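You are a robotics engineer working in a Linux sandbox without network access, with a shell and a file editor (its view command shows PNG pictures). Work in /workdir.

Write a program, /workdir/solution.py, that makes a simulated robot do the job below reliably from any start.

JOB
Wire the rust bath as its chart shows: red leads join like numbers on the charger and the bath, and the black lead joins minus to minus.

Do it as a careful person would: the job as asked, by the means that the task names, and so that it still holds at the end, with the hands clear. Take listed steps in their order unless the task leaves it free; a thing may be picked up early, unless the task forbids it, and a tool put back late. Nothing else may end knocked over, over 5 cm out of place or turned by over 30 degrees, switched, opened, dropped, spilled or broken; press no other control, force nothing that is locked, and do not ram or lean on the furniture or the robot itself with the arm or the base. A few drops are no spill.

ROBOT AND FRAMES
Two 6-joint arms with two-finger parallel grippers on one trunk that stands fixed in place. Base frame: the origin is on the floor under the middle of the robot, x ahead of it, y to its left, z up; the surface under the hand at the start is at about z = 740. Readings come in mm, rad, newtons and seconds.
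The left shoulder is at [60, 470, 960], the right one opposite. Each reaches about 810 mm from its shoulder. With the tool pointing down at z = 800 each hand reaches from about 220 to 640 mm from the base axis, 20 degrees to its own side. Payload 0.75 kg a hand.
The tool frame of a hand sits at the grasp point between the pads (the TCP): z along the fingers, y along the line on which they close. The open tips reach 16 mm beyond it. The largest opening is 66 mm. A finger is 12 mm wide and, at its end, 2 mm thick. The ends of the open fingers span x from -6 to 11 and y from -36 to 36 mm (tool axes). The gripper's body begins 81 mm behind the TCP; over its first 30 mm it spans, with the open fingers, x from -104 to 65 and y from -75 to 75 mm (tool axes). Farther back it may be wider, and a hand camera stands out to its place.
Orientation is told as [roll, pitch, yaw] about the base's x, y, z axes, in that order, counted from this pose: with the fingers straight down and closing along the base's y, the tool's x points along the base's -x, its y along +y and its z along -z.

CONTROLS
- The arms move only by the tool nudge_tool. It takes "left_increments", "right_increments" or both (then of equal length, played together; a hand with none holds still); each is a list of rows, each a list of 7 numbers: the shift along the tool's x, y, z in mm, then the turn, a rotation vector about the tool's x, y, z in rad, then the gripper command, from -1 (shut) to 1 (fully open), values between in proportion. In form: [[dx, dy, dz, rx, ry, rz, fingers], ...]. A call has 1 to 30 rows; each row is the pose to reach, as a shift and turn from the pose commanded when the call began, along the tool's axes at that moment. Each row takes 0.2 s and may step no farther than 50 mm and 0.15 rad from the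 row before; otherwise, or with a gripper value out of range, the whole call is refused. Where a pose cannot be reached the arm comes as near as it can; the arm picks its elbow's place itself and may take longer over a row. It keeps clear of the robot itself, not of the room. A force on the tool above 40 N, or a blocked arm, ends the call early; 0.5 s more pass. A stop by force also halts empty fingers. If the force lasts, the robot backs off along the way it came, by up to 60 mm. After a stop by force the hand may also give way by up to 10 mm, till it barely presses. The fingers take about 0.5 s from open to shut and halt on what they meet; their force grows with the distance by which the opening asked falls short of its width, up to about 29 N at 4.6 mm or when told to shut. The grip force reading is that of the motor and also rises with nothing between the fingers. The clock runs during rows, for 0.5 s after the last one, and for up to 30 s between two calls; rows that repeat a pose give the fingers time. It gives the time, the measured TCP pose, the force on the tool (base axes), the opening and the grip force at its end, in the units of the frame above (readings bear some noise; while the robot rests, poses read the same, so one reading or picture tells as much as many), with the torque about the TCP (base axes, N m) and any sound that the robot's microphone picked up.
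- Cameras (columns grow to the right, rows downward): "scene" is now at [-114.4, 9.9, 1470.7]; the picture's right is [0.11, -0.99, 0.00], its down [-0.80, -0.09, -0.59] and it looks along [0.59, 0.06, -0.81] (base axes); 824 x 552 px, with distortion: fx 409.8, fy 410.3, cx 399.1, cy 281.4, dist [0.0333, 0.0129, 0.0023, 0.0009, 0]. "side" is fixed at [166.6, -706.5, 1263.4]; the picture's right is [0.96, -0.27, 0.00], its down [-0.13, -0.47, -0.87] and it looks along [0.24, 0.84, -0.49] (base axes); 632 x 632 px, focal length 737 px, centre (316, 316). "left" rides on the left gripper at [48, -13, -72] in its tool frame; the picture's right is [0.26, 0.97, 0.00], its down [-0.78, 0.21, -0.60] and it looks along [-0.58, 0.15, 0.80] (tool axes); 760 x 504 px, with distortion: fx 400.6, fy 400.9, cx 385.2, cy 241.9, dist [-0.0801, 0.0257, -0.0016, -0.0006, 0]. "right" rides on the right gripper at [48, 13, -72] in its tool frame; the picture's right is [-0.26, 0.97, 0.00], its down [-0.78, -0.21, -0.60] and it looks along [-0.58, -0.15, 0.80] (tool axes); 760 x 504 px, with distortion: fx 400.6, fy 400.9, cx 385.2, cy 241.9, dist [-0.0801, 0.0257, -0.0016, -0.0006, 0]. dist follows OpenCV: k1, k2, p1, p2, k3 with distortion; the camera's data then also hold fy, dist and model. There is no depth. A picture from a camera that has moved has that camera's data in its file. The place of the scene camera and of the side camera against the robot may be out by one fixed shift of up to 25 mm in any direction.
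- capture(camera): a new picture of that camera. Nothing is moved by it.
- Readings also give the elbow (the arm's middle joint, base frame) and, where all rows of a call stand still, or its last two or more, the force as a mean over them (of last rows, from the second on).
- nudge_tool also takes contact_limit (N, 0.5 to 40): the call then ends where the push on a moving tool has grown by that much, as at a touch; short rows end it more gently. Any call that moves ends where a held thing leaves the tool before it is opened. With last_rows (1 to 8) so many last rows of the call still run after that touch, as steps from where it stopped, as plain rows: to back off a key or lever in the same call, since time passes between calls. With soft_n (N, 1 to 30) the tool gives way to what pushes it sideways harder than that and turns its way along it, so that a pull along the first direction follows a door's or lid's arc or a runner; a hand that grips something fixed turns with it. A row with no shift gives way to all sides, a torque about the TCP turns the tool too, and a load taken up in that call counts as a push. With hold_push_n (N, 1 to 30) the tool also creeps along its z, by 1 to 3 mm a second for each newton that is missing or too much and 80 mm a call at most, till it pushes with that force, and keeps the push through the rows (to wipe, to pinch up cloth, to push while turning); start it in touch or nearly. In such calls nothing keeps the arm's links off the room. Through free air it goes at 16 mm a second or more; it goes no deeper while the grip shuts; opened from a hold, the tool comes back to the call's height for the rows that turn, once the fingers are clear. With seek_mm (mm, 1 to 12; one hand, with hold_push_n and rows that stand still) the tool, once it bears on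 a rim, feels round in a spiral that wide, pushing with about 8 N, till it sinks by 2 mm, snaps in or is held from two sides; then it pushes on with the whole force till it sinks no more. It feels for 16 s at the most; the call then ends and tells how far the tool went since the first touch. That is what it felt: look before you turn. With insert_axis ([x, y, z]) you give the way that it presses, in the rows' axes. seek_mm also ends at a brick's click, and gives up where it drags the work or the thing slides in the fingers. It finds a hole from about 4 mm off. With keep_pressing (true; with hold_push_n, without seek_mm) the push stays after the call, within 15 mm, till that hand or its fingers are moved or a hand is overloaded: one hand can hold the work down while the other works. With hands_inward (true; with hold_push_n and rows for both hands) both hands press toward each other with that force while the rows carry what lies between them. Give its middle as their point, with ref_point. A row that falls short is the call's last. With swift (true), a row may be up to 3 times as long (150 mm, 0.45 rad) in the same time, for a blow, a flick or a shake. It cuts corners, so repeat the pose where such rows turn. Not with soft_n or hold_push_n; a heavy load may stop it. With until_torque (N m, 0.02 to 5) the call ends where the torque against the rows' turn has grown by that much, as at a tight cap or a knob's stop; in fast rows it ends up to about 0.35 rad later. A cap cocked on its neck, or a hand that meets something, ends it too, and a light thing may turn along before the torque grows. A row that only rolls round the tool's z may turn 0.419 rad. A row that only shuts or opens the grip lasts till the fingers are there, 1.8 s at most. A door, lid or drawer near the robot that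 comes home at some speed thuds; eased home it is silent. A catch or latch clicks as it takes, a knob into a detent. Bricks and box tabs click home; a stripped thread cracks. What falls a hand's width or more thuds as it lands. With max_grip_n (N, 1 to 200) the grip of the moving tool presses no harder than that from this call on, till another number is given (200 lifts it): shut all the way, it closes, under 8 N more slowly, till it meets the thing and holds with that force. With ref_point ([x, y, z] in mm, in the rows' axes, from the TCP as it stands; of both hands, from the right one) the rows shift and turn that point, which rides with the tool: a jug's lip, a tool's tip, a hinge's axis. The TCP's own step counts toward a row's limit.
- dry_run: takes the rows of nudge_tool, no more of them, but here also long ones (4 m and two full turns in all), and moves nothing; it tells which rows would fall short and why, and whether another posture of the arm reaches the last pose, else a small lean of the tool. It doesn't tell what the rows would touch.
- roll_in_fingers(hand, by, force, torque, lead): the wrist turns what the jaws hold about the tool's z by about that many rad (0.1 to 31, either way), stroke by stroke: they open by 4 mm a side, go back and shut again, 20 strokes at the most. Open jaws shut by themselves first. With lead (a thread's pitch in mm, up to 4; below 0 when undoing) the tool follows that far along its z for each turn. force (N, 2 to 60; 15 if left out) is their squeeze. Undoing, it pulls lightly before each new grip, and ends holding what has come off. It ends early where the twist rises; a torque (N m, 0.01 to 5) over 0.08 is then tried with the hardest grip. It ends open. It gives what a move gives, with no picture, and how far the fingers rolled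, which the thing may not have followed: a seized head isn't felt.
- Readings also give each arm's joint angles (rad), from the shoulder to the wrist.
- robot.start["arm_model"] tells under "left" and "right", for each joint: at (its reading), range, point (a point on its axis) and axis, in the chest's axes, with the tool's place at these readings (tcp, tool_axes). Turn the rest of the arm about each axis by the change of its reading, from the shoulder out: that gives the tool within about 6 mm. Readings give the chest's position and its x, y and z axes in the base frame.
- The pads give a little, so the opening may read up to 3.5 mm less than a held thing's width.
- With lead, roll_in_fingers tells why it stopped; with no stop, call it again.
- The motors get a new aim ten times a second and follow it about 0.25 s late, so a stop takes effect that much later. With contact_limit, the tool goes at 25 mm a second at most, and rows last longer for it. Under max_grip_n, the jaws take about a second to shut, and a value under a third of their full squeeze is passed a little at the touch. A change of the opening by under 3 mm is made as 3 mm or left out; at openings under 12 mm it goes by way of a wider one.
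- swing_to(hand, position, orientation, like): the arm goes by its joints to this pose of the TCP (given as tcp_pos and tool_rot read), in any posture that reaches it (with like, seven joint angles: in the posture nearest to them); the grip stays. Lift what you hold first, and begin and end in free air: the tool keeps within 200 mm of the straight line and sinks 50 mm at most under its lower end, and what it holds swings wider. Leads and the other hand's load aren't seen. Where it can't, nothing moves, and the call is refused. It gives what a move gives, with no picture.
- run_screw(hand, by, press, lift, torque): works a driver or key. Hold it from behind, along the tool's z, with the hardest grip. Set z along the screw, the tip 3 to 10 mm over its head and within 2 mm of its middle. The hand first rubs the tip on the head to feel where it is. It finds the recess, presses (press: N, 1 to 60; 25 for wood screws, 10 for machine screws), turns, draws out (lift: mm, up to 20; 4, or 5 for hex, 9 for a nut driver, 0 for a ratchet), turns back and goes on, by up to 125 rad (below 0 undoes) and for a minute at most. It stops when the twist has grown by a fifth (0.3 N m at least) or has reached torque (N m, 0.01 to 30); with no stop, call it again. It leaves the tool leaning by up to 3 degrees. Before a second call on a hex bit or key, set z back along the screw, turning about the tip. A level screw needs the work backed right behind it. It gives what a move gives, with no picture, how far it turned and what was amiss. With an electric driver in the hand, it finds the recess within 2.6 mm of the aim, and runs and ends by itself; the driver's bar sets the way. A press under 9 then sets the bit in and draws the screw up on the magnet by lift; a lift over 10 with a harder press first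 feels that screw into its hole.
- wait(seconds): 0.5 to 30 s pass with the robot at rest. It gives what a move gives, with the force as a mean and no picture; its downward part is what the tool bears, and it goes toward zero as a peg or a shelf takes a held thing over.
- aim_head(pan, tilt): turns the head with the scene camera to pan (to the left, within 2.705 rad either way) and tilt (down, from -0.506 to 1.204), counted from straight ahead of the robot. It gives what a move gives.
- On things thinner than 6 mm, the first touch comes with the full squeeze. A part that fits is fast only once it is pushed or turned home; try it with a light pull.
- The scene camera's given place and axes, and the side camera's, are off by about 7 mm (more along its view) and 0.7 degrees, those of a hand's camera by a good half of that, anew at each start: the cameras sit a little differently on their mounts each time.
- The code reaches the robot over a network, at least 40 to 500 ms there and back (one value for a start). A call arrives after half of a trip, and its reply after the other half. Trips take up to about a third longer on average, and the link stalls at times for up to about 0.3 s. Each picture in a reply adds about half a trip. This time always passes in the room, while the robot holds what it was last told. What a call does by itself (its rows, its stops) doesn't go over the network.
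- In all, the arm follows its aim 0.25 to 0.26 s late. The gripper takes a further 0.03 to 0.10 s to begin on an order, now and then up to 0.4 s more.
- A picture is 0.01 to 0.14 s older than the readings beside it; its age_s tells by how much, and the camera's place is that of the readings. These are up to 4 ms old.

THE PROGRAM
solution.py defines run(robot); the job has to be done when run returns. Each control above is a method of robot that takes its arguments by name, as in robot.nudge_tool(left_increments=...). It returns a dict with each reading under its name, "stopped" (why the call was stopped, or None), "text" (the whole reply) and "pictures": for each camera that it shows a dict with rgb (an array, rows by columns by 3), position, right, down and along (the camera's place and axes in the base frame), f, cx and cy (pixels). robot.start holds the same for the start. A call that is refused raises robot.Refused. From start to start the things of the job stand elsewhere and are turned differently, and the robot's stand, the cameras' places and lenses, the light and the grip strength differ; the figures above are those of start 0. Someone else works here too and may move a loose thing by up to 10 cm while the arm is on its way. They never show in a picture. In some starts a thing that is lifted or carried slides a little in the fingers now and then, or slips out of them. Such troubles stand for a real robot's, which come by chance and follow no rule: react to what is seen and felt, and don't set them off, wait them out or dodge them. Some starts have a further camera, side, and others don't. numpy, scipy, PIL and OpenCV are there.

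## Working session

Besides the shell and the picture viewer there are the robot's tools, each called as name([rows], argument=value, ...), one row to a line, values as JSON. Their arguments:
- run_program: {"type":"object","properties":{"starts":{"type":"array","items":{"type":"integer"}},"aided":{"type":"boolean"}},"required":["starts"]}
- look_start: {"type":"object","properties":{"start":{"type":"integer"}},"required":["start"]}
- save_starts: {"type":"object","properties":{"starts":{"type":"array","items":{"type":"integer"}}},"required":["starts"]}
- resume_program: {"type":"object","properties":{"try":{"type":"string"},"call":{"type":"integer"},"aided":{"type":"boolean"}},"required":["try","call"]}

Start 0 reads:
time_s: 0.0
left_tcp_pos: [271.8, 101.2, 1082.2]
left_tool_rot: [0.01, 0.007, 0.0]
left_force: [0.3, -0.1, -0.3]
left_wrist_torque: [0.02, 0.0, -0.04]
left_grip_width: 66.1
left_grip_force: 0.0
left_joint angles: [1.049, 0.25, 0.0, 1.168, 0.0, 1.737, 1.049]
left_elbow: [124.9, 355.9, 1236.0]
right_tcp_pos: [332.3, -123.4, 1045.3]
right_tool_rot: [-0.009, 0.007, 0.002]
right_force: [-1.4, 0.3, -0.2]
right_wrist_torque: [0.01, 0.01, 0.02]
right_grip_width: 66.1
right_grip_force: 0.1
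right_joint angles: [0.904, 0.291, 0.0, 1.229, 0.002, 1.632, 0.902]
right_elbow: [149.0, -357.0, 1229.9]
chest position: [0.0, -0.1, 960.1]
chest axes: [[1.0, 0.0004, 0.0], [-0.0004, 1.0, 0.0], [0.0, 0.0, 1.0]]
head pan, tilt: [0.106, 0.935]
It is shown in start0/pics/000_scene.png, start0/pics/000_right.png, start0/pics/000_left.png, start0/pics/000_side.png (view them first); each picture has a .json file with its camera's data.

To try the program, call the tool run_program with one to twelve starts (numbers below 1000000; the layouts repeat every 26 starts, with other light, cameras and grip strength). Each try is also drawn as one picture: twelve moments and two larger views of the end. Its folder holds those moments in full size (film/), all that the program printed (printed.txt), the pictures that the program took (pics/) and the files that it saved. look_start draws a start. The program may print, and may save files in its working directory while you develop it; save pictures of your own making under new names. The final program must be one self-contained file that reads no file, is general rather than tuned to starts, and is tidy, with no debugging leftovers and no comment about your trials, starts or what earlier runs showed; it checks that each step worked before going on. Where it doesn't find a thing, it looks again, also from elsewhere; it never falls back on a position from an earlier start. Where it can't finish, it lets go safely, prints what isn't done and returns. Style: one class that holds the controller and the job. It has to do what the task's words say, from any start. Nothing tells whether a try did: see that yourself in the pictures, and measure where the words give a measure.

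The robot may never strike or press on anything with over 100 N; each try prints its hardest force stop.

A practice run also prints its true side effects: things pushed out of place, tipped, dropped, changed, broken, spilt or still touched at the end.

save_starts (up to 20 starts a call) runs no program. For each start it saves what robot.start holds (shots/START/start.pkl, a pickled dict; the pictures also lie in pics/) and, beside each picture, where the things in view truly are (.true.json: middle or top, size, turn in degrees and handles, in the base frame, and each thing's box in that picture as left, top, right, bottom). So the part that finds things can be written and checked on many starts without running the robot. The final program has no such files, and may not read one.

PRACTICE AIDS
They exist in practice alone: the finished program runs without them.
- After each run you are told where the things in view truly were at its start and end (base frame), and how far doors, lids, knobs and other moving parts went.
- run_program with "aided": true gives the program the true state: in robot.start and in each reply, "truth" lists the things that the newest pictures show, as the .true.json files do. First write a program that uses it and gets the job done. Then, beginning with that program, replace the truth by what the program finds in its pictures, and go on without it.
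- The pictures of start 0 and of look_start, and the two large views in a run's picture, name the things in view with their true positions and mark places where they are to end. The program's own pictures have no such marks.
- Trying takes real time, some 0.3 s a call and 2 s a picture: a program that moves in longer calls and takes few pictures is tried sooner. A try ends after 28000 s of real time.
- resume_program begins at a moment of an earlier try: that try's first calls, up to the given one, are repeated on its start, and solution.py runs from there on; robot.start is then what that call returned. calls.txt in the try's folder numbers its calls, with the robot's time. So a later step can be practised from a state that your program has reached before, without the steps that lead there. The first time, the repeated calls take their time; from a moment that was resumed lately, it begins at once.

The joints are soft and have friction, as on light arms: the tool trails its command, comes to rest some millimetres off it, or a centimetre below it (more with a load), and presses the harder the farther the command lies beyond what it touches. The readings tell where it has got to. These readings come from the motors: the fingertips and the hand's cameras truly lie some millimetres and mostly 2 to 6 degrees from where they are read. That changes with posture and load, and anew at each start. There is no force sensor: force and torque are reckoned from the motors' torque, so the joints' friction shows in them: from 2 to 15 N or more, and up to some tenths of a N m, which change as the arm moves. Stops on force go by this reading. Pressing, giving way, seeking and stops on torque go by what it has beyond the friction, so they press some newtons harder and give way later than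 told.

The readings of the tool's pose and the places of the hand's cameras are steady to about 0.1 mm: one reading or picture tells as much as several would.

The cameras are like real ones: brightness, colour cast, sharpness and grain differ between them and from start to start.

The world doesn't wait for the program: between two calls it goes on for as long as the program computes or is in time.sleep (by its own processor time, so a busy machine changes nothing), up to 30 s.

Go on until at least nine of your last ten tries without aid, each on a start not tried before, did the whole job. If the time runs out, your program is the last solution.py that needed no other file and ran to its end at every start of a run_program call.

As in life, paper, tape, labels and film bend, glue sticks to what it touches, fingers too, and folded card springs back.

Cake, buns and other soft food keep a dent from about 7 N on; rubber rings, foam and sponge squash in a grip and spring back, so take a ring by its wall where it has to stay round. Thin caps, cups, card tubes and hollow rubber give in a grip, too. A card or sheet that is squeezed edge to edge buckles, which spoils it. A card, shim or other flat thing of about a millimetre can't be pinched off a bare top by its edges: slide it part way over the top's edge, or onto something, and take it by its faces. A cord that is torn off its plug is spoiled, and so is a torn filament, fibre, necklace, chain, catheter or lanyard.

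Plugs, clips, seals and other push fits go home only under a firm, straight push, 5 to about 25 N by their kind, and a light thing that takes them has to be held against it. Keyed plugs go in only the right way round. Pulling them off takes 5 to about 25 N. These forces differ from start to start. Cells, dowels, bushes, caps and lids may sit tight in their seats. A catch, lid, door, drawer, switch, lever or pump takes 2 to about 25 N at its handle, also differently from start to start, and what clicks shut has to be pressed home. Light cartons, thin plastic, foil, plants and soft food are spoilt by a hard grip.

```bash
cd /workdir; ls -laR . | head -50; nproc; python3 -V; cat start0/pics/*.json
```

```text
.:
total 16
drwxr-xr-x  4 agent agent 4096 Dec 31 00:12 .
drwxr-xr-x 22 root  root  4096 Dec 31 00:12 ..
drwxr-xr-x  2 agent agent 4096 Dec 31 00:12 pics
drwxr-xr-x  3 agent agent 4096 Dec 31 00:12 start0

./pics:
total 8
drwxr-xr-x 2 agent agent 4096 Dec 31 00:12 .
drwxr-xr-x 4 agent agent 4096 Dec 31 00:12 ..

./start0:
total 12
drwxr-xr-x 3 agent agent 4096 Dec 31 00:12 .
drwxr-xr-x 4 agent agent 4096 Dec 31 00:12 ..
drwxr-xr-x 2 agent agent 4096 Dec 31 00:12 pics

./start0/pics:
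total 2452
drwxr-xr-x 2 agent agent   4096 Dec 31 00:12 .
drwxr-xr-x 3 agent agent   4096 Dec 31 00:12 ..
-rw-r--r-- 1 agent agent    274 Jan  1  1970 000_left.json
-rw-r--r-- 1 agent agent 608889 Jan  1  1970 000_left.png
-rw-r--r-- 1 agent agent    278 Jan  1  1970 000_right.json
-rw-r--r-- 1 agent agent 582652 Jan  1  1970 000_right.png
-rw-r--r-- 1 agent agent    271 Jan  1  1970 000_scene.json
-rw-r--r-- 1 agent agent 709526 Jan  1  1970 000_scene.png
-rw-r--r-- 1 agent agent    195 Jan  1  1970 000_side.json
-rw-r--r-- 1 agent agent 577120 Jan  1  1970 000_side.png
2
Python 3.13.15
{"position": [223.8, 86.8, 1155.6], "right": [-0.2548, 0.9669, 0.0114], "down": [0.779, 0.1983, 0.5949], "along": [0.5729, 0.1605, -0.8038], "f": 400.6, "cx": 385.2, "cy": 241.9, "fy": 400.9, "dist": [-0.0801, 0.0257, -0.0016, -0.0006, 0], "model": "radial", "age_s": 0.027}{"position": [284.9, -110.2, 1118.4], "right": [0.2559, 0.9667, -0.0099], "down": [0.7792, -0.2002, 0.594], "along": [0.5722, -0.1597, -0.8044], "f": 400.6, "cx": 385.2, "cy": 241.9, "fy": 400.9, "dist": [-0.0801, 0.0257, -0.0016, -0.0006, 0], "model": "radial", "age_s": 0.042}{"position": [-114.4, 9.9, 1470.7], "right": [0.1074, -0.9942, 0.0], "down": [-0.8003, -0.0864, -0.5933], "along": [0.5899, 0.0637, -0.805], "f": 409.8, "cx": 399.1, "cy": 281.4, "fy": 410.3, "dist": [0.0333, 0.0129, 0.0023, 0.0009, 0], "model": "radial", "age_s": 0.045}{"position": [166.6, -706.5, 1263.4], "right": [0.9622, -0.2724, 0.0], "down": [-0.1335, -0.4715, -0.8717], "along": [0.2374, 0.8388, -0.49], "f": 737.3, "cx": 316.0, "cy": 316.0, "age_s": 0.062}
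```

View /workdir/start0/pics/000_scene.png

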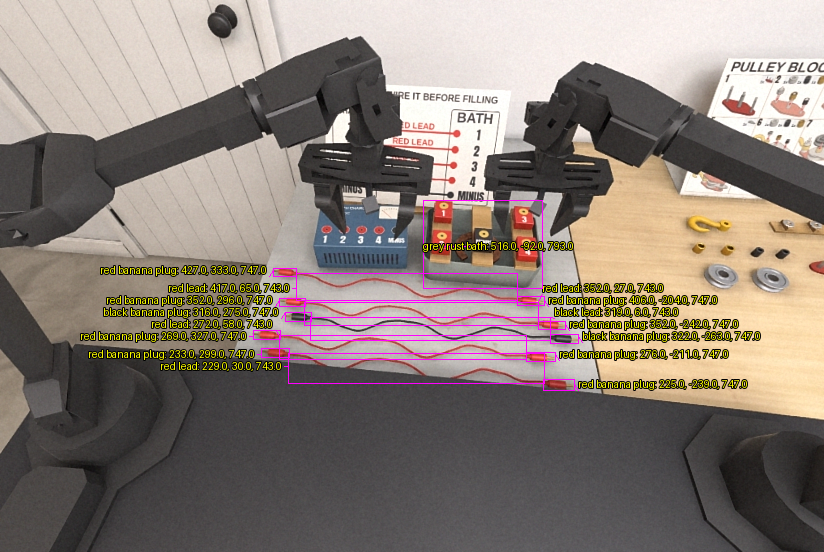

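View /workdir/start0/pics/000_right.png

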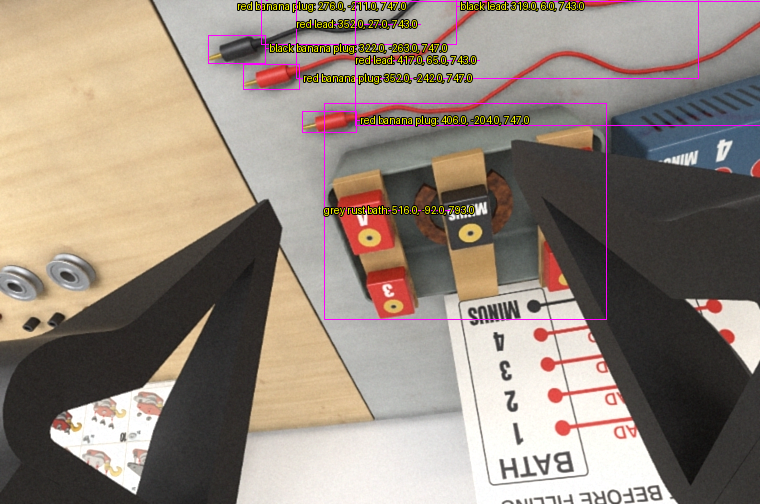

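View /workdir/start0/pics/000_left.png

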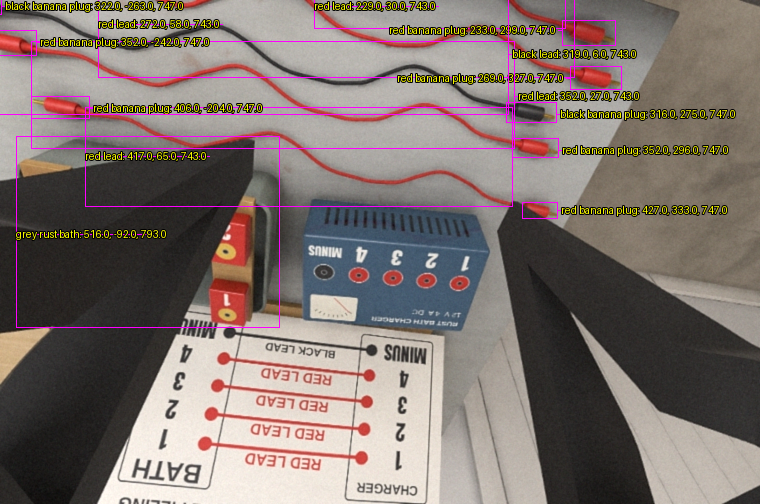

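View /workdir/start0/pics/000_side.png

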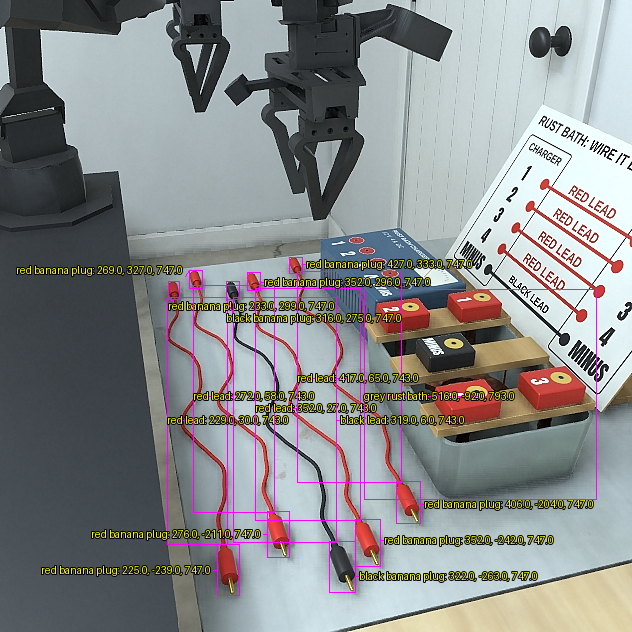

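save_starts(starts=[0,1,2,3,4,5,6,7,8,9,10,11,12])

```text
shots/0: start.pkl, pics/000_scene.true.json, pics/000_right.true.json, pics/000_left.true.json, pics/000_side.true.json
shots/1: start.pkl, pics/000_scene.true.json, pics/000_right.true.json, pics/000_left.true.json, pics/000_side.true.json
shots/2: start.pkl, pics/000_scene.true.json, pics/000_right.true.json, pics/000_left.true.json, pics/000_side.true.json
shots/3: start.pkl, pics/000_scene.true.json, pics/000_right.true.json, pics/000_left.true.json, pics/000_side.true.json
shots/4: start.pkl, pics/000_scene.true.json, pics/000_right.true.json, pics/000_left.true.json, pics/000_side.true.json
shots/5: start.pkl, pics/000_scene.true.json, pics/000_right.true.json, pics/000_left.true.json, pics/000_side.true.json
shots/6: start.pkl, pics/000_scene.true.json, pics/000_right.true.json, pics/000_left.true.json, pics/000_side.true.json
shots/7: start.pkl, pics/000_scene.true.json, pics/000_right.true.json, pics/000_left.true.json, pics/000_side.true.json
shots/8: start.pkl, pics/000_scene.true.json, pics/000_right.true.json, pics/000_left.true.json, pics/000_side.true.json
shots/9: start.pkl, pics/000_scene.true.json, pics/000_right.true.json, pics/000_left.true.json, pics/000_side.true.json
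shots/10: start.pkl, pics/000_scene.true.json, pics/000_right.true.json, pics/000_left.true.json, pics/000_side.true.json
shots/11: start.pkl, pics/000_scene.true.json, pics/000_right.true.json, pics/000_left.true.json, pics/000_side.true.json
shots/12: start.pkl, pics/000_scene.true.json, pics/000_right.true.json, pics/000_left.true.json, pics/000_side.true.json
```

save_starts(starts=[13,14,15,16,17,18,19,20,21,22,23,24,25])

```text
shots/13: start.pkl, pics/000_scene.true.json, pics/000_right.true.json, pics/000_left.true.json, pics/000_side.true.json
shots/14: start.pkl, pics/000_scene.true.json, pics/000_right.true.json, pics/000_left.true.json, pics/000_side.true.json
shots/15: start.pkl, pics/000_scene.true.json, pics/000_right.true.json, pics/000_left.true.json, pics/000_side.true.json
shots/16: start.pkl, pics/000_scene.true.json, pics/000_right.true.json, pics/000_left.true.json, pics/000_side.true.json
shots/17: start.pkl, pics/000_scene.true.json, pics/000_right.true.json, pics/000_left.true.json, pics/000_side.true.json
shots/18: start.pkl, pics/000_scene.true.json, pics/000_right.true.json, pics/000_left.true.json, pics/000_side.true.json
shots/19: start.pkl, pics/000_scene.true.json, pics/000_right.true.json, pics/000_left.true.json, pics/000_side.true.json
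shots/20: start.pkl, pics/000_scene.true.json, pics/000_right.true.json, pics/000_left.true.json, pics/000_side.true.json
shots/21: start.pkl, pics/000_scene.true.json, pics/000_right.true.json, pics/000_left.true.json, pics/000_side.true.json
shots/22: start.pkl, pics/000_scene.true.json, pics/000_right.true.json, pics/000_left.true.json, pics/000_side.true.json
shots/23: start.pkl, pics/000_scene.true.json, pics/000_right.true.json, pics/000_left.true.json, pics/000_side.true.json
shots/24: start.pkl, pics/000_scene.true.json, pics/000_right.true.json, pics/000_left.true.json, pics/000_side.true.json
shots/25: start.pkl, pics/000_scene.true.json, pics/000_right.true.json, pics/000_left.true.json, pics/000_side.true.json
```

```bash
cd /workdir; ls shots/0 shots/0/pics; cat shots/0/pics/000_scene.true.json; echo; python3 -c "
import pickle
s=pickle.load(open('shots/0/start.pkl','rb'))
for k,v in s.items():
    if k=='pictures':
        for c,p in v.items(): print(c,{a:(b if a!='rgb' else b.shape) for a,b in p.items()})
    else: print(k,repr(v))
"; pip list 2>/dev/null; free -g
```

```text
shots/0:
pics
start.pkl

shots/0/pics:
000_left.json
000_left.png
000_left.true.json
000_right.json
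000_right.png
000_right.true.json
000_scene.json
000_scene.png
000_scene.true.json
000_side.json
000_side.png
000_side.true.json
{"time_s": 0.0, "things": [{"name": "red lead", "centre": [229.0, 30.0, 743.0], "corners": [[232.0, 274.0, 747.0], [225.0, -214.0, 747.0], [225.0, -214.0, 747.0], [232.0, 274.0, 747.0]], "top_z": 748.0, "box": [288, 353, 544, 383]}, {"name": "red banana plug", "centre": [233.0, 299.0, 747.0], "size": [15.0, 15.0, 54.0], "yaw": 178.0, "tilt": 90, "foot_top_z": [740.0, 755.0], "box": [261, 348, 289, 357]}, {"name": "red banana plug", "centre": [225.0, -239.0, 747.0], "size": [15.0, 15.0, 54.0], "yaw": 177.0, "tilt": 90, "foot_top_z": [740.0, 755.0], "box": [543, 379, 574, 390]}, {"name": "red lead", "centre": [272.0, 58.0, 743.0], "corners": [[269.0, 302.0, 747.0], [276.0, -186.0, 747.0], [276.0, -186.0, 747.0], [269.0, 302.0, 747.0]], "top_z": 748.0, "box": [279, 335, 526, 359]}, {"name": "red banana plug", "centre": [269.0, 327.0, 747.0], "size": [15.0, 15.0, 54.0], "yaw": 179.0, "tilt": 90, "foot_top_z": [740.0, 755.0], "box": [253, 330, 280, 339]}, {"name": "red banana plug", "centre": [276.0, -211.0, 747.0], "size": [15.0, 15.0, 54.0], "yaw": 179.0, "tilt": 90, "foot_top_z": [740.0, 755.0], "box": [526, 352, 555, 361]}, {"name": "red lead", "centre": [352.0, 27.0, 743.0], "corners": [[352.0, 271.0, 747.0], [352.0, -217.0, 747.0], [352.0, -217.0, 747.0], [352.0, 271.0, 747.0]], "top_z": 748.0, "box": [304, 302, 538, 325]}, {"name": "red banana plug", "centre": [352.0, 296.0, 747.0], "size": [15.0, 15.0, 54.0], "yaw": -180.0, "tilt": 90, "foot_top_z": [740.0, 755.0], "box": [279, 298, 305, 306]}, {"name": "red banana plug", "centre": [352.0, -242.0, 747.0], "size": [15.0, 15.0, 54.0], "yaw": 180.0, "tilt": 90, "foot_top_z": [740.0, 755.0], "box":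 [538, 321, 565, 329]}, {"name": "red lead", "centre": [417.0, 65.0, 743.0], "corners": [[426.0, 308.0, 747.0], [407.0, -179.0, 747.0], [407.0, -179.0, 747.0], [426.0, 308.0, 747.0]], "top_z": 748.0, "box": [296, 273, 517, 300]}, {"name": "red banana plug", "centre": [427.0, 333.0, 747.0], "size": [15.0, 15.0, 54.0], "yaw": 176.0, "tilt": 90, "foot_top_z": [740.0, 755.0], "box": [273, 268, 296, 276]}, {"name": "red banana plug", "centre": [406.0, -204.0, 747.0], "size": [15.0, 15.0, 54.0], "yaw": 176.0, "tilt": 90, "foot_top_z": [740.0, 755.0], "box": [517, 296, 544, 305]}, {"name": "black lead", "centre": [319.0, 6.0, 743.0], "corners": [[317.0, 250.0, 747.0], [322.0, -238.0, 747.0], [322.0, -238.0, 747.0], [317.0, 250.0, 747.0]], "top_z": 748.0, "box": [310, 317, 550, 340]}, {"name": "black banana plug", "centre": [316.0, 275.0, 747.0], "size": [15.0, 15.0, 54.0], "yaw": 179.0, "tilt": 90, "foot_top_z": [740.0, 755.0], "box": [285, 312, 311, 321]}, {"name": "black banana plug", "centre": [322.0, -263.0, 747.0], "size": [15.0, 15.0, 54.0], "yaw": 179.0, "tilt": 90, "foot_top_z": [740.0, 755.0], "box": [550, 334, 578, 343]}, {"name": "grey rust bath", "centre": [516.0, -92.0, 793.0], "size": [244.0, 168.0, 106.0], "yaw": -90.0, "tilt": 0, "foot_top_z": [740.0, 846.0], "box": [423, 200, 542, 288]}]}
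stopped None
text 'time_s: 0.0\nleft_tcp_pos: [271.8, 101.2, 1082.2]\nleft_tool_rot: [0.01, 0.007, 0.0]\nleft_force: [0.3, -0.1, -0.3]\nleft_wrist_torque: [0.02, 0.0, -0.04]\nleft_grip_width: 66.1\nleft_grip_force: 0.0\nleft_joint angles: [1.049, 0.25, 0.0, 1.168, 0.0, 1.737, 1.049]\nleft_elbow: [124.9, 355.9, 1236.0]\nright_tcp_pos: [332.3, -123.4, 1045.3]\nright_tool_rot: [-0.009, 0.007, 0.002]\nright_force: [-1.4, 0.3, -0.2]\nright_wrist_torque: [0.01, 0.01, 0.02]\nright_grip_width: 66.1\nright_grip_force: 0.1\nright_joint angles: [0.904, 0.291, 0.0, 1.229, 0.002, 1.632, 0.902]\nright_elbow: [149.0, -357.0, 1229.9]\nchest position: [0.0, -0.1, 960.1]\nchest axes: [[1.0, 0.0004, 0.0], [-0.0004, 1.0, 0.0], [0.0, 0.0, 1.0]]\nhead pan, tilt: [0.106, 0.935]'
time_s 0.0
left_tcp_pos [271.8, 101.2, 1082.2]
left_tool_rot [0.01, 0.007, 0.0]
left_force [0.3, -0.1, -0.3]
left_wrist_torque [0.02, 0.0, -0.04]
left_grip_width 66.1
left_grip_force 0.0
left_joint angles [1.049, 0.25, 0.0, 1.168, 0.0, 1.737, 1.049]
left_elbow [124.9, 355.9, 1236.0]
right_tcp_pos [332.3, -123.4, 1045.3]
right_tool_rot [-0.009, 0.007, 0.002]
right_force [-1.4, 0.3, -0.2]
right_wrist_torque [0.01, 0.01, 0.02]
right_grip_width 66.1
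right_grip_force 0.1
right_joint angles [0.904, 0.291, 0.0, 1.229, 0.002, 1.632, 0.902]
right_elbow [149.0, -357.0, 1229.9]
chest position [0.0, -0.1, 960.1]
chest axes [[1.0, 0.0004, 0.0], [-0.0004, 1.0, 0.0], [0.0, 0.0, 1.0]]
head pan, tilt [0.106, 0.935]
scene {'position': array([-114.4,    9.9, 1470.7]), 'right': array([ 0.1074, -0.9942,  0.    ]), 'down': array([-0.8003, -0.0864, -0.5933]), 'along': array([ 0.5899,  0.0637, -0.805 ]), 'f': 409.8, 'cx': 399.1, 'cy': 281.4, 'fy': 410.3, 'dist': array([0.0333, 0.0129, 0.0023, 0.0009, 0.    ]), 'model': 'radial', 'age_s': 0.045, 'rgb': (552, 824, 3)}
right {'position': array([ 284.9, -110.2, 1118.4]), 'right': array([ 0.2559,  0.9667, -0.0099]), 'down': array([ 0.7792, -0.2002,  0.594 ]), 'along': array([ 0.5722, -0.1597, -0.8044]), 'f': 400.6, 'cx': 385.2, 'cy': 241.9, 'fy': 400.9, 'dist': array([-0.0801,  0.0257, -0.0016, -0.0006,  0.    ]), 'model': 'radial', 'age_s': 0.042, 'rgb': (504, 760, 3)}
left {'position': array([ 223.8,   86.8, 1155.6]), 'right': array([-0.2548,  0.9669,  0.0114]), 'down': array([0.779 , 0.1983, 0.5949]), 'along': array([ 0.5729,  0.1605, -0.8038]), 'f': 400.6, 'cx': 385.2, 'cy': 241.9, 'fy': 400.9, 'dist': array([-0.0801,  0.0257, -0.0016, -0.0006,  0.    ]), 'model': 'radial', 'age_s': 0.027, 'rgb': (504, 760, 3)}
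side {'position': array([ 166.6, -706.5, 1263.4]), 'right': array([ 0.9622, -0.2724,  0.    ]), 'down': array([-0.1335, -0.4715, -0.8717]), 'along': array([ 0.2374,  0.8388, -0.49  ]), 'f': 737.3, 'cx': 316.0, 'cy': 316.0, 'age_s': 0.062, 'rgb': (632, 632, 3)}
arm_model {'left': {'at': [1.04929, 0.24923, 0.0, 1.16815, 0.00087, 1.73713, 1.04824], 'range': [[-3.05433, 3.05433], [-1.81514, 1.22173], [0.0, 0.0], [0.03491, 3.10669], [-3.05433, 3.05433], [-1.8326, 2.19911], [-3.05433, 3.05433]], 'point': [[60.0, 470.0, -48.1], [60.0, 470.0, 0.0], [60.0, 470.0, 0.0], [125.6, 355.8, 276.0], [224.1, 184.4, 306.6], [273.3, 98.7, 321.9], [272.6, 99.9, 217.1]], 'axis': [[0.0, 0.0, -1.0], [0.8671, 0.4982, 0.0], [0.0, 0.0, 0.0], [0.8671, 0.4982, 0.0], [-0.4923, 0.8569, -0.1528], [0.8671, 0.4981, -0.0008], [0.0071, -0.0108, 0.9999]], 'slides': [False, False, False, False, False, False, False], 'tcp': [272.0, 100.9, 122.2], 'tool_axes': [[-1.0, 0.0004, 0.0063], [0.0004, 0.9999, 0.0108], [-0.0063, 0.0108, -0.9999]]}, 'right': {'at': [0.90478, 0.29164, 0.0, 1.22941, 0.00122, 1.63206, 0.90321], 'range': [[-3.05433, 3.05433], [-1.81514, 1.22173], [0.0, 0.0], [0.03491, 3.10669], [-3.05433, 3.05433], [-1.8326, 2.19911], [-3.05433, 3.05433]], 'point': [[60.0, -470.0, -48.0], [60.0, -470.0, 0.0], [60.0, -470.0, 0.0], [148.5, -357.3, 270.2], [271.9, -200.3, 280.2], [333.6, -121.7, 285.2], [332.8, -122.6, 180.4]], 'axis': [[0.0, 0.0, 1.0], [-0.7863, 0.6178, 0.0], [0.0, 0.0, 0.0], [-0.7863, 0.6178, 0.0], [0.617, 0.7854, 0.0498], [-0.7864, 0.6178, 0.0012], [-0.008, -0.0083, -0.9999]], 'slides': [False, False, False, False, False, False, False], 'tcp': [332.1, -123.4, 85.4], 'tool_axes': [[-1.0, -0.0009, 0.0072], [-0.001, 1.0, -0.0083], [-0.0072, -0.0083, -0.9999]]}}
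               total        used        free      shared  buff/cache   available
Mem:               3           0           3           0           0           3
Swap:              0           0           0
```

```bash
cd /workdir; mkdir -p v; cat > montage.py <<'E'
import sys
from PIL import Image, ImageDraw
def montage(paths, out, cols, w=None, labels=None, crop=None):
    ims=[Image.open(p).convert('RGB') if isinstance(p,str) else p for p in paths]
    if crop: ims=[i.crop(crop) for i in ims]
    if w: ims=[i.resize((w,int(i.height*w/i.width)),Image.LANCZOS) for i in ims]
    W=max(i.width for i in ims);H=max(i.height for i in ims)
    rows=(len(ims)+cols-1)//cols
    M=Image.new('RGB',(W*cols,H*rows))
    for k,i in enumerate(ims):
        M.paste(i,((k%cols)*W,(k//cols)*H))
        ImageDraw.Draw(M).text(((k%cols)*W+3,(k//cols)*H+3),str(labels[k] if labels else k),fill=(255,255,0))
    M.save(out)
E
python3 -c "
from montage import *
import pickle
for a in range(2):
  ims=[Image.fromarray(pickle.load(open(f'shots/{i}/start.pkl','rb'))['pictures']['scene']['rgb']) for i in range(a*13,a*13+13)]
  montage(ims,f'v/scenes{a}.png',4,crop=(190,70,690,420),labels=list(range(a*13,a*13+13)))
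import json
for i in range(26):
  s=pickle.load(open(f'shots/{i}/start.pkl','rb'))
  t=json.load(open(f'shots/{i}/pics/000_scene.true.json'))['things']
  print(i,list(s['pictures']),s['left_tcp_pos'],s['right_tcp_pos'],s['chest position'],[ (x['name'],x['centre'],x.get('yaw'),x.get('size')) for x in t if 'plug' not in x['name'] and 'lead' not in x['name']])
"
```

```text
0 ['scene', 'right', 'left', 'side'] [271.8, 101.2, 1082.2] [332.3, -123.4, 1045.3] [0.0, -0.1, 960.1] [('grey rust bath', [516.0, -92.0, 793.0], -90.0, [244.0, 168.0, 106.0])]
1 ['scene', 'right', 'left', 'side'] [289.2, 204.9, 1131.9] [353.8, -16.1, 998.8] [0.1, -0.2, 960.0] [('grey rust bath', [556.0, 21.0, 793.0], -92.0, [244.0, 168.0, 106.0])]
2 ['scene', 'right', 'left', 'side'] [352.4, 32.5, 999.0] [329.3, -258.2, 1123.5] [0.1, 0.2, 959.9] [('blue charger', [582.0, 60.0, 780.0], -88.0, [200.0, 130.0, 80.0])]
3 ['scene', 'right', 'left', 'side'] [348.0, 231.5, 1029.6] [347.8, -66.1, 1000.1] [-0.1, 0.0, 960.2] [('grey rust bath', [545.0, -32.0, 793.0], -90.0, [244.0, 168.0, 106.0])]
4 ['scene', 'right', 'left', 'side'] [342.9, 239.8, 1030.3] [282.8, -60.7, 1046.0] [0.0, 0.1, 959.9] [('blue charger', [586.0, 212.0, 780.0], -85.0, [200.0, 130.0, 80.0])]
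5 ['scene', 'right', 'left', 'side'] [320.4, 150.9, 1064.2] [334.0, -117.6, 1033.6] [0.1, 0.1, 960.1] [('grey rust bath', [545.0, -82.0, 793.0], -90.0, [244.0, 168.0, 106.0])]
6 ['scene', 'right', 'left', 'side'] [325.6, 137.6, 1000.9] [323.5, -145.0, 1031.2] [0.1, 0.0, 959.9] [('blue charger', [533.0, 120.0, 780.0], -90.0, [200.0, 130.0, 80.0])]
7 ['scene', 'right', 'left', 'side'] [401.1, 305.9, 1059.5] [343.0, -88.1, 1032.4] [0.1, -0.0, 960.0] [('blue charger', [547.0, 225.0, 780.0], -85.0, [200.0, 130.0, 80.0])]
8 ['scene', 'right', 'left', 'side'] [333.8, 117.8, 1000.6] [335.9, -111.1, 1000.7] [-0.0, -0.0, 959.9] [('grey rust bath', [550.0, -91.0, 793.0], -89.0, [244.0, 168.0, 106.0])]
9 ['scene', 'right', 'left', 'side'] [325.1, 140.4, 1032.6] [332.9, -120.9, 1052.4] [0.1, -0.1, 960.1] [('blue charger', [525.0, 168.0, 780.0], -90.0, [200.0, 130.0, 80.0])]
10 ['scene', 'right', 'left', 'side'] [329.1, 132.3, 1059.5] [319.8, -151.8, 1057.6] [-0.1, 0.1, 960.0] [('grey rust bath', [495.0, -132.0, 793.0], -90.0, [244.0, 168.0, 106.0])]
11 ['scene', 'right', 'left', 'side'] [414.7, 243.1, 1001.1] [319.4, -153.5, 1023.2] [0.1, 0.0, 960.0] [('blue charger', [538.0, 178.0, 780.0], -89.0, [200.0, 130.0, 80.0])]
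12 ['scene', 'right', 'left', 'side'] [335.5, 113.5, 1001.4] [305.8, -178.4, 1109.4] [0.0, 0.1, 959.9] [('blue charger', [506.0, 121.0, 780.0], -92.0, [200.0, 130.0, 80.0])]
13 ['scene', 'right', 'left', 'side'] [323.4, 143.1, 1001.5] [278.2, -80.9, 1055.7] [0.0, 0.1, 960.0] [('blue charger', [501.0, 173.0, 780.0], -74.0, [200.0, 130.0, 80.0])]
14 ['scene', 'right', 'left', 'side'] [355.5, 222.0, 1064.8] [342.8, -86.4, 1022.5] [0.0, -0.1, 960.0] [('grey rust bath', [514.0, -34.0, 793.0], -96.0, [244.0, 168.0, 106.0])]
15 ['scene', 'right', 'left', 'side'] [316.8, 158.4, 1083.2] [276.3, -87.5, 1076.5] [-0.0, 0.1, 960.0] [('blue charger', [482.0, 168.0, 780.0], -85.0, [200.0, 130.0, 80.0])]
16 ['scene', 'right', 'left', 'side'] [357.5, 273.1, 1047.2] [345.8, -75.5, 1000.6] [-0.1, 0.0, 960.0] [('grey rust bath', [563.0, 18.0, 793.0], -90.0, [244.0, 168.0, 106.0])]
17 ['scene', 'right', 'left', 'side'] [449.3, 316.9, 1029.3] [342.2, -88.5, 1022.0] [-0.0, 0.1, 960.1] [('blue charger', [585.0, 226.0, 780.0], -88.0, [200.0, 130.0, 80.0])]
18 ['scene', 'right', 'left', 'side'] [273.4, 98.0, 1063.4] [261.2, -126.1, 1085.1] [-0.0, 0.1, 960.0] [('blue charger', [539.0, 163.0, 780.0], -85.0, [200.0, 130.0, 80.0])]
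19 ['scene', 'right', 'left', 'side'] [364.3, 206.9, 1049.6] [332.2, -121.7, 1022.6] [-0.1, -0.1, 959.9] [('grey rust bath', [498.0, -74.0, 793.0], -92.0, [244.0, 168.0, 106.0])]
20 ['scene', 'right', 'left', 'side'] [370.3, 344.1, 1120.2] [289.2, -22.1, 1036.4] [-0.0, 0.0, 960.0] [('grey rust bath', [551.0, 28.0, 793.0], -93.0, [244.0, 168.0, 106.0])]
21 ['scene', 'right', 'left', 'side'] [316.1, 275.2, 1098.8] [354.2, -4.4, 998.3] [-0.0, 0.0, 959.9] [('grey rust bath', [507.0, 20.0, 793.0], -87.0, [244.0, 168.0, 106.0])]
22 ['scene', 'right', 'left', 'side'] [329.3, 130.8, 1001.5] [307.3, -175.9, 1071.7] [-0.2, -0.1, 960.0] [('blue charger', [557.0, 125.0, 780.0], -71.0, [200.0, 130.0, 80.0])]
23 ['scene', 'right', 'left', 'side'] [320.6, 151.2, 1042.7] [319.3, -153.3, 1060.7] [-0.1, -0.1, 960.0] [('blue charger', [560.0, 171.0, 780.0], -80.0, [200.0, 130.0, 80.0])]
24 ['scene', 'right', 'left', 'side'] [345.7, 76.1, 1028.0] [347.7, -232.8, 1070.2] [0.2, 0.1, 960.1] [('blue charger', [492.0, 113.0, 780.0], -94.0, [200.0, 130.0, 80.0])]
25 ['scene', 'right', 'left', 'side'] [416.6, 315.1, 1023.3] [286.4, -48.4, 1068.8] [-0.0, -0.1, 959.9] [('blue charger', [549.0, 263.0, 780.0], -92.0, [200.0, 130.0, 80.0])]
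```

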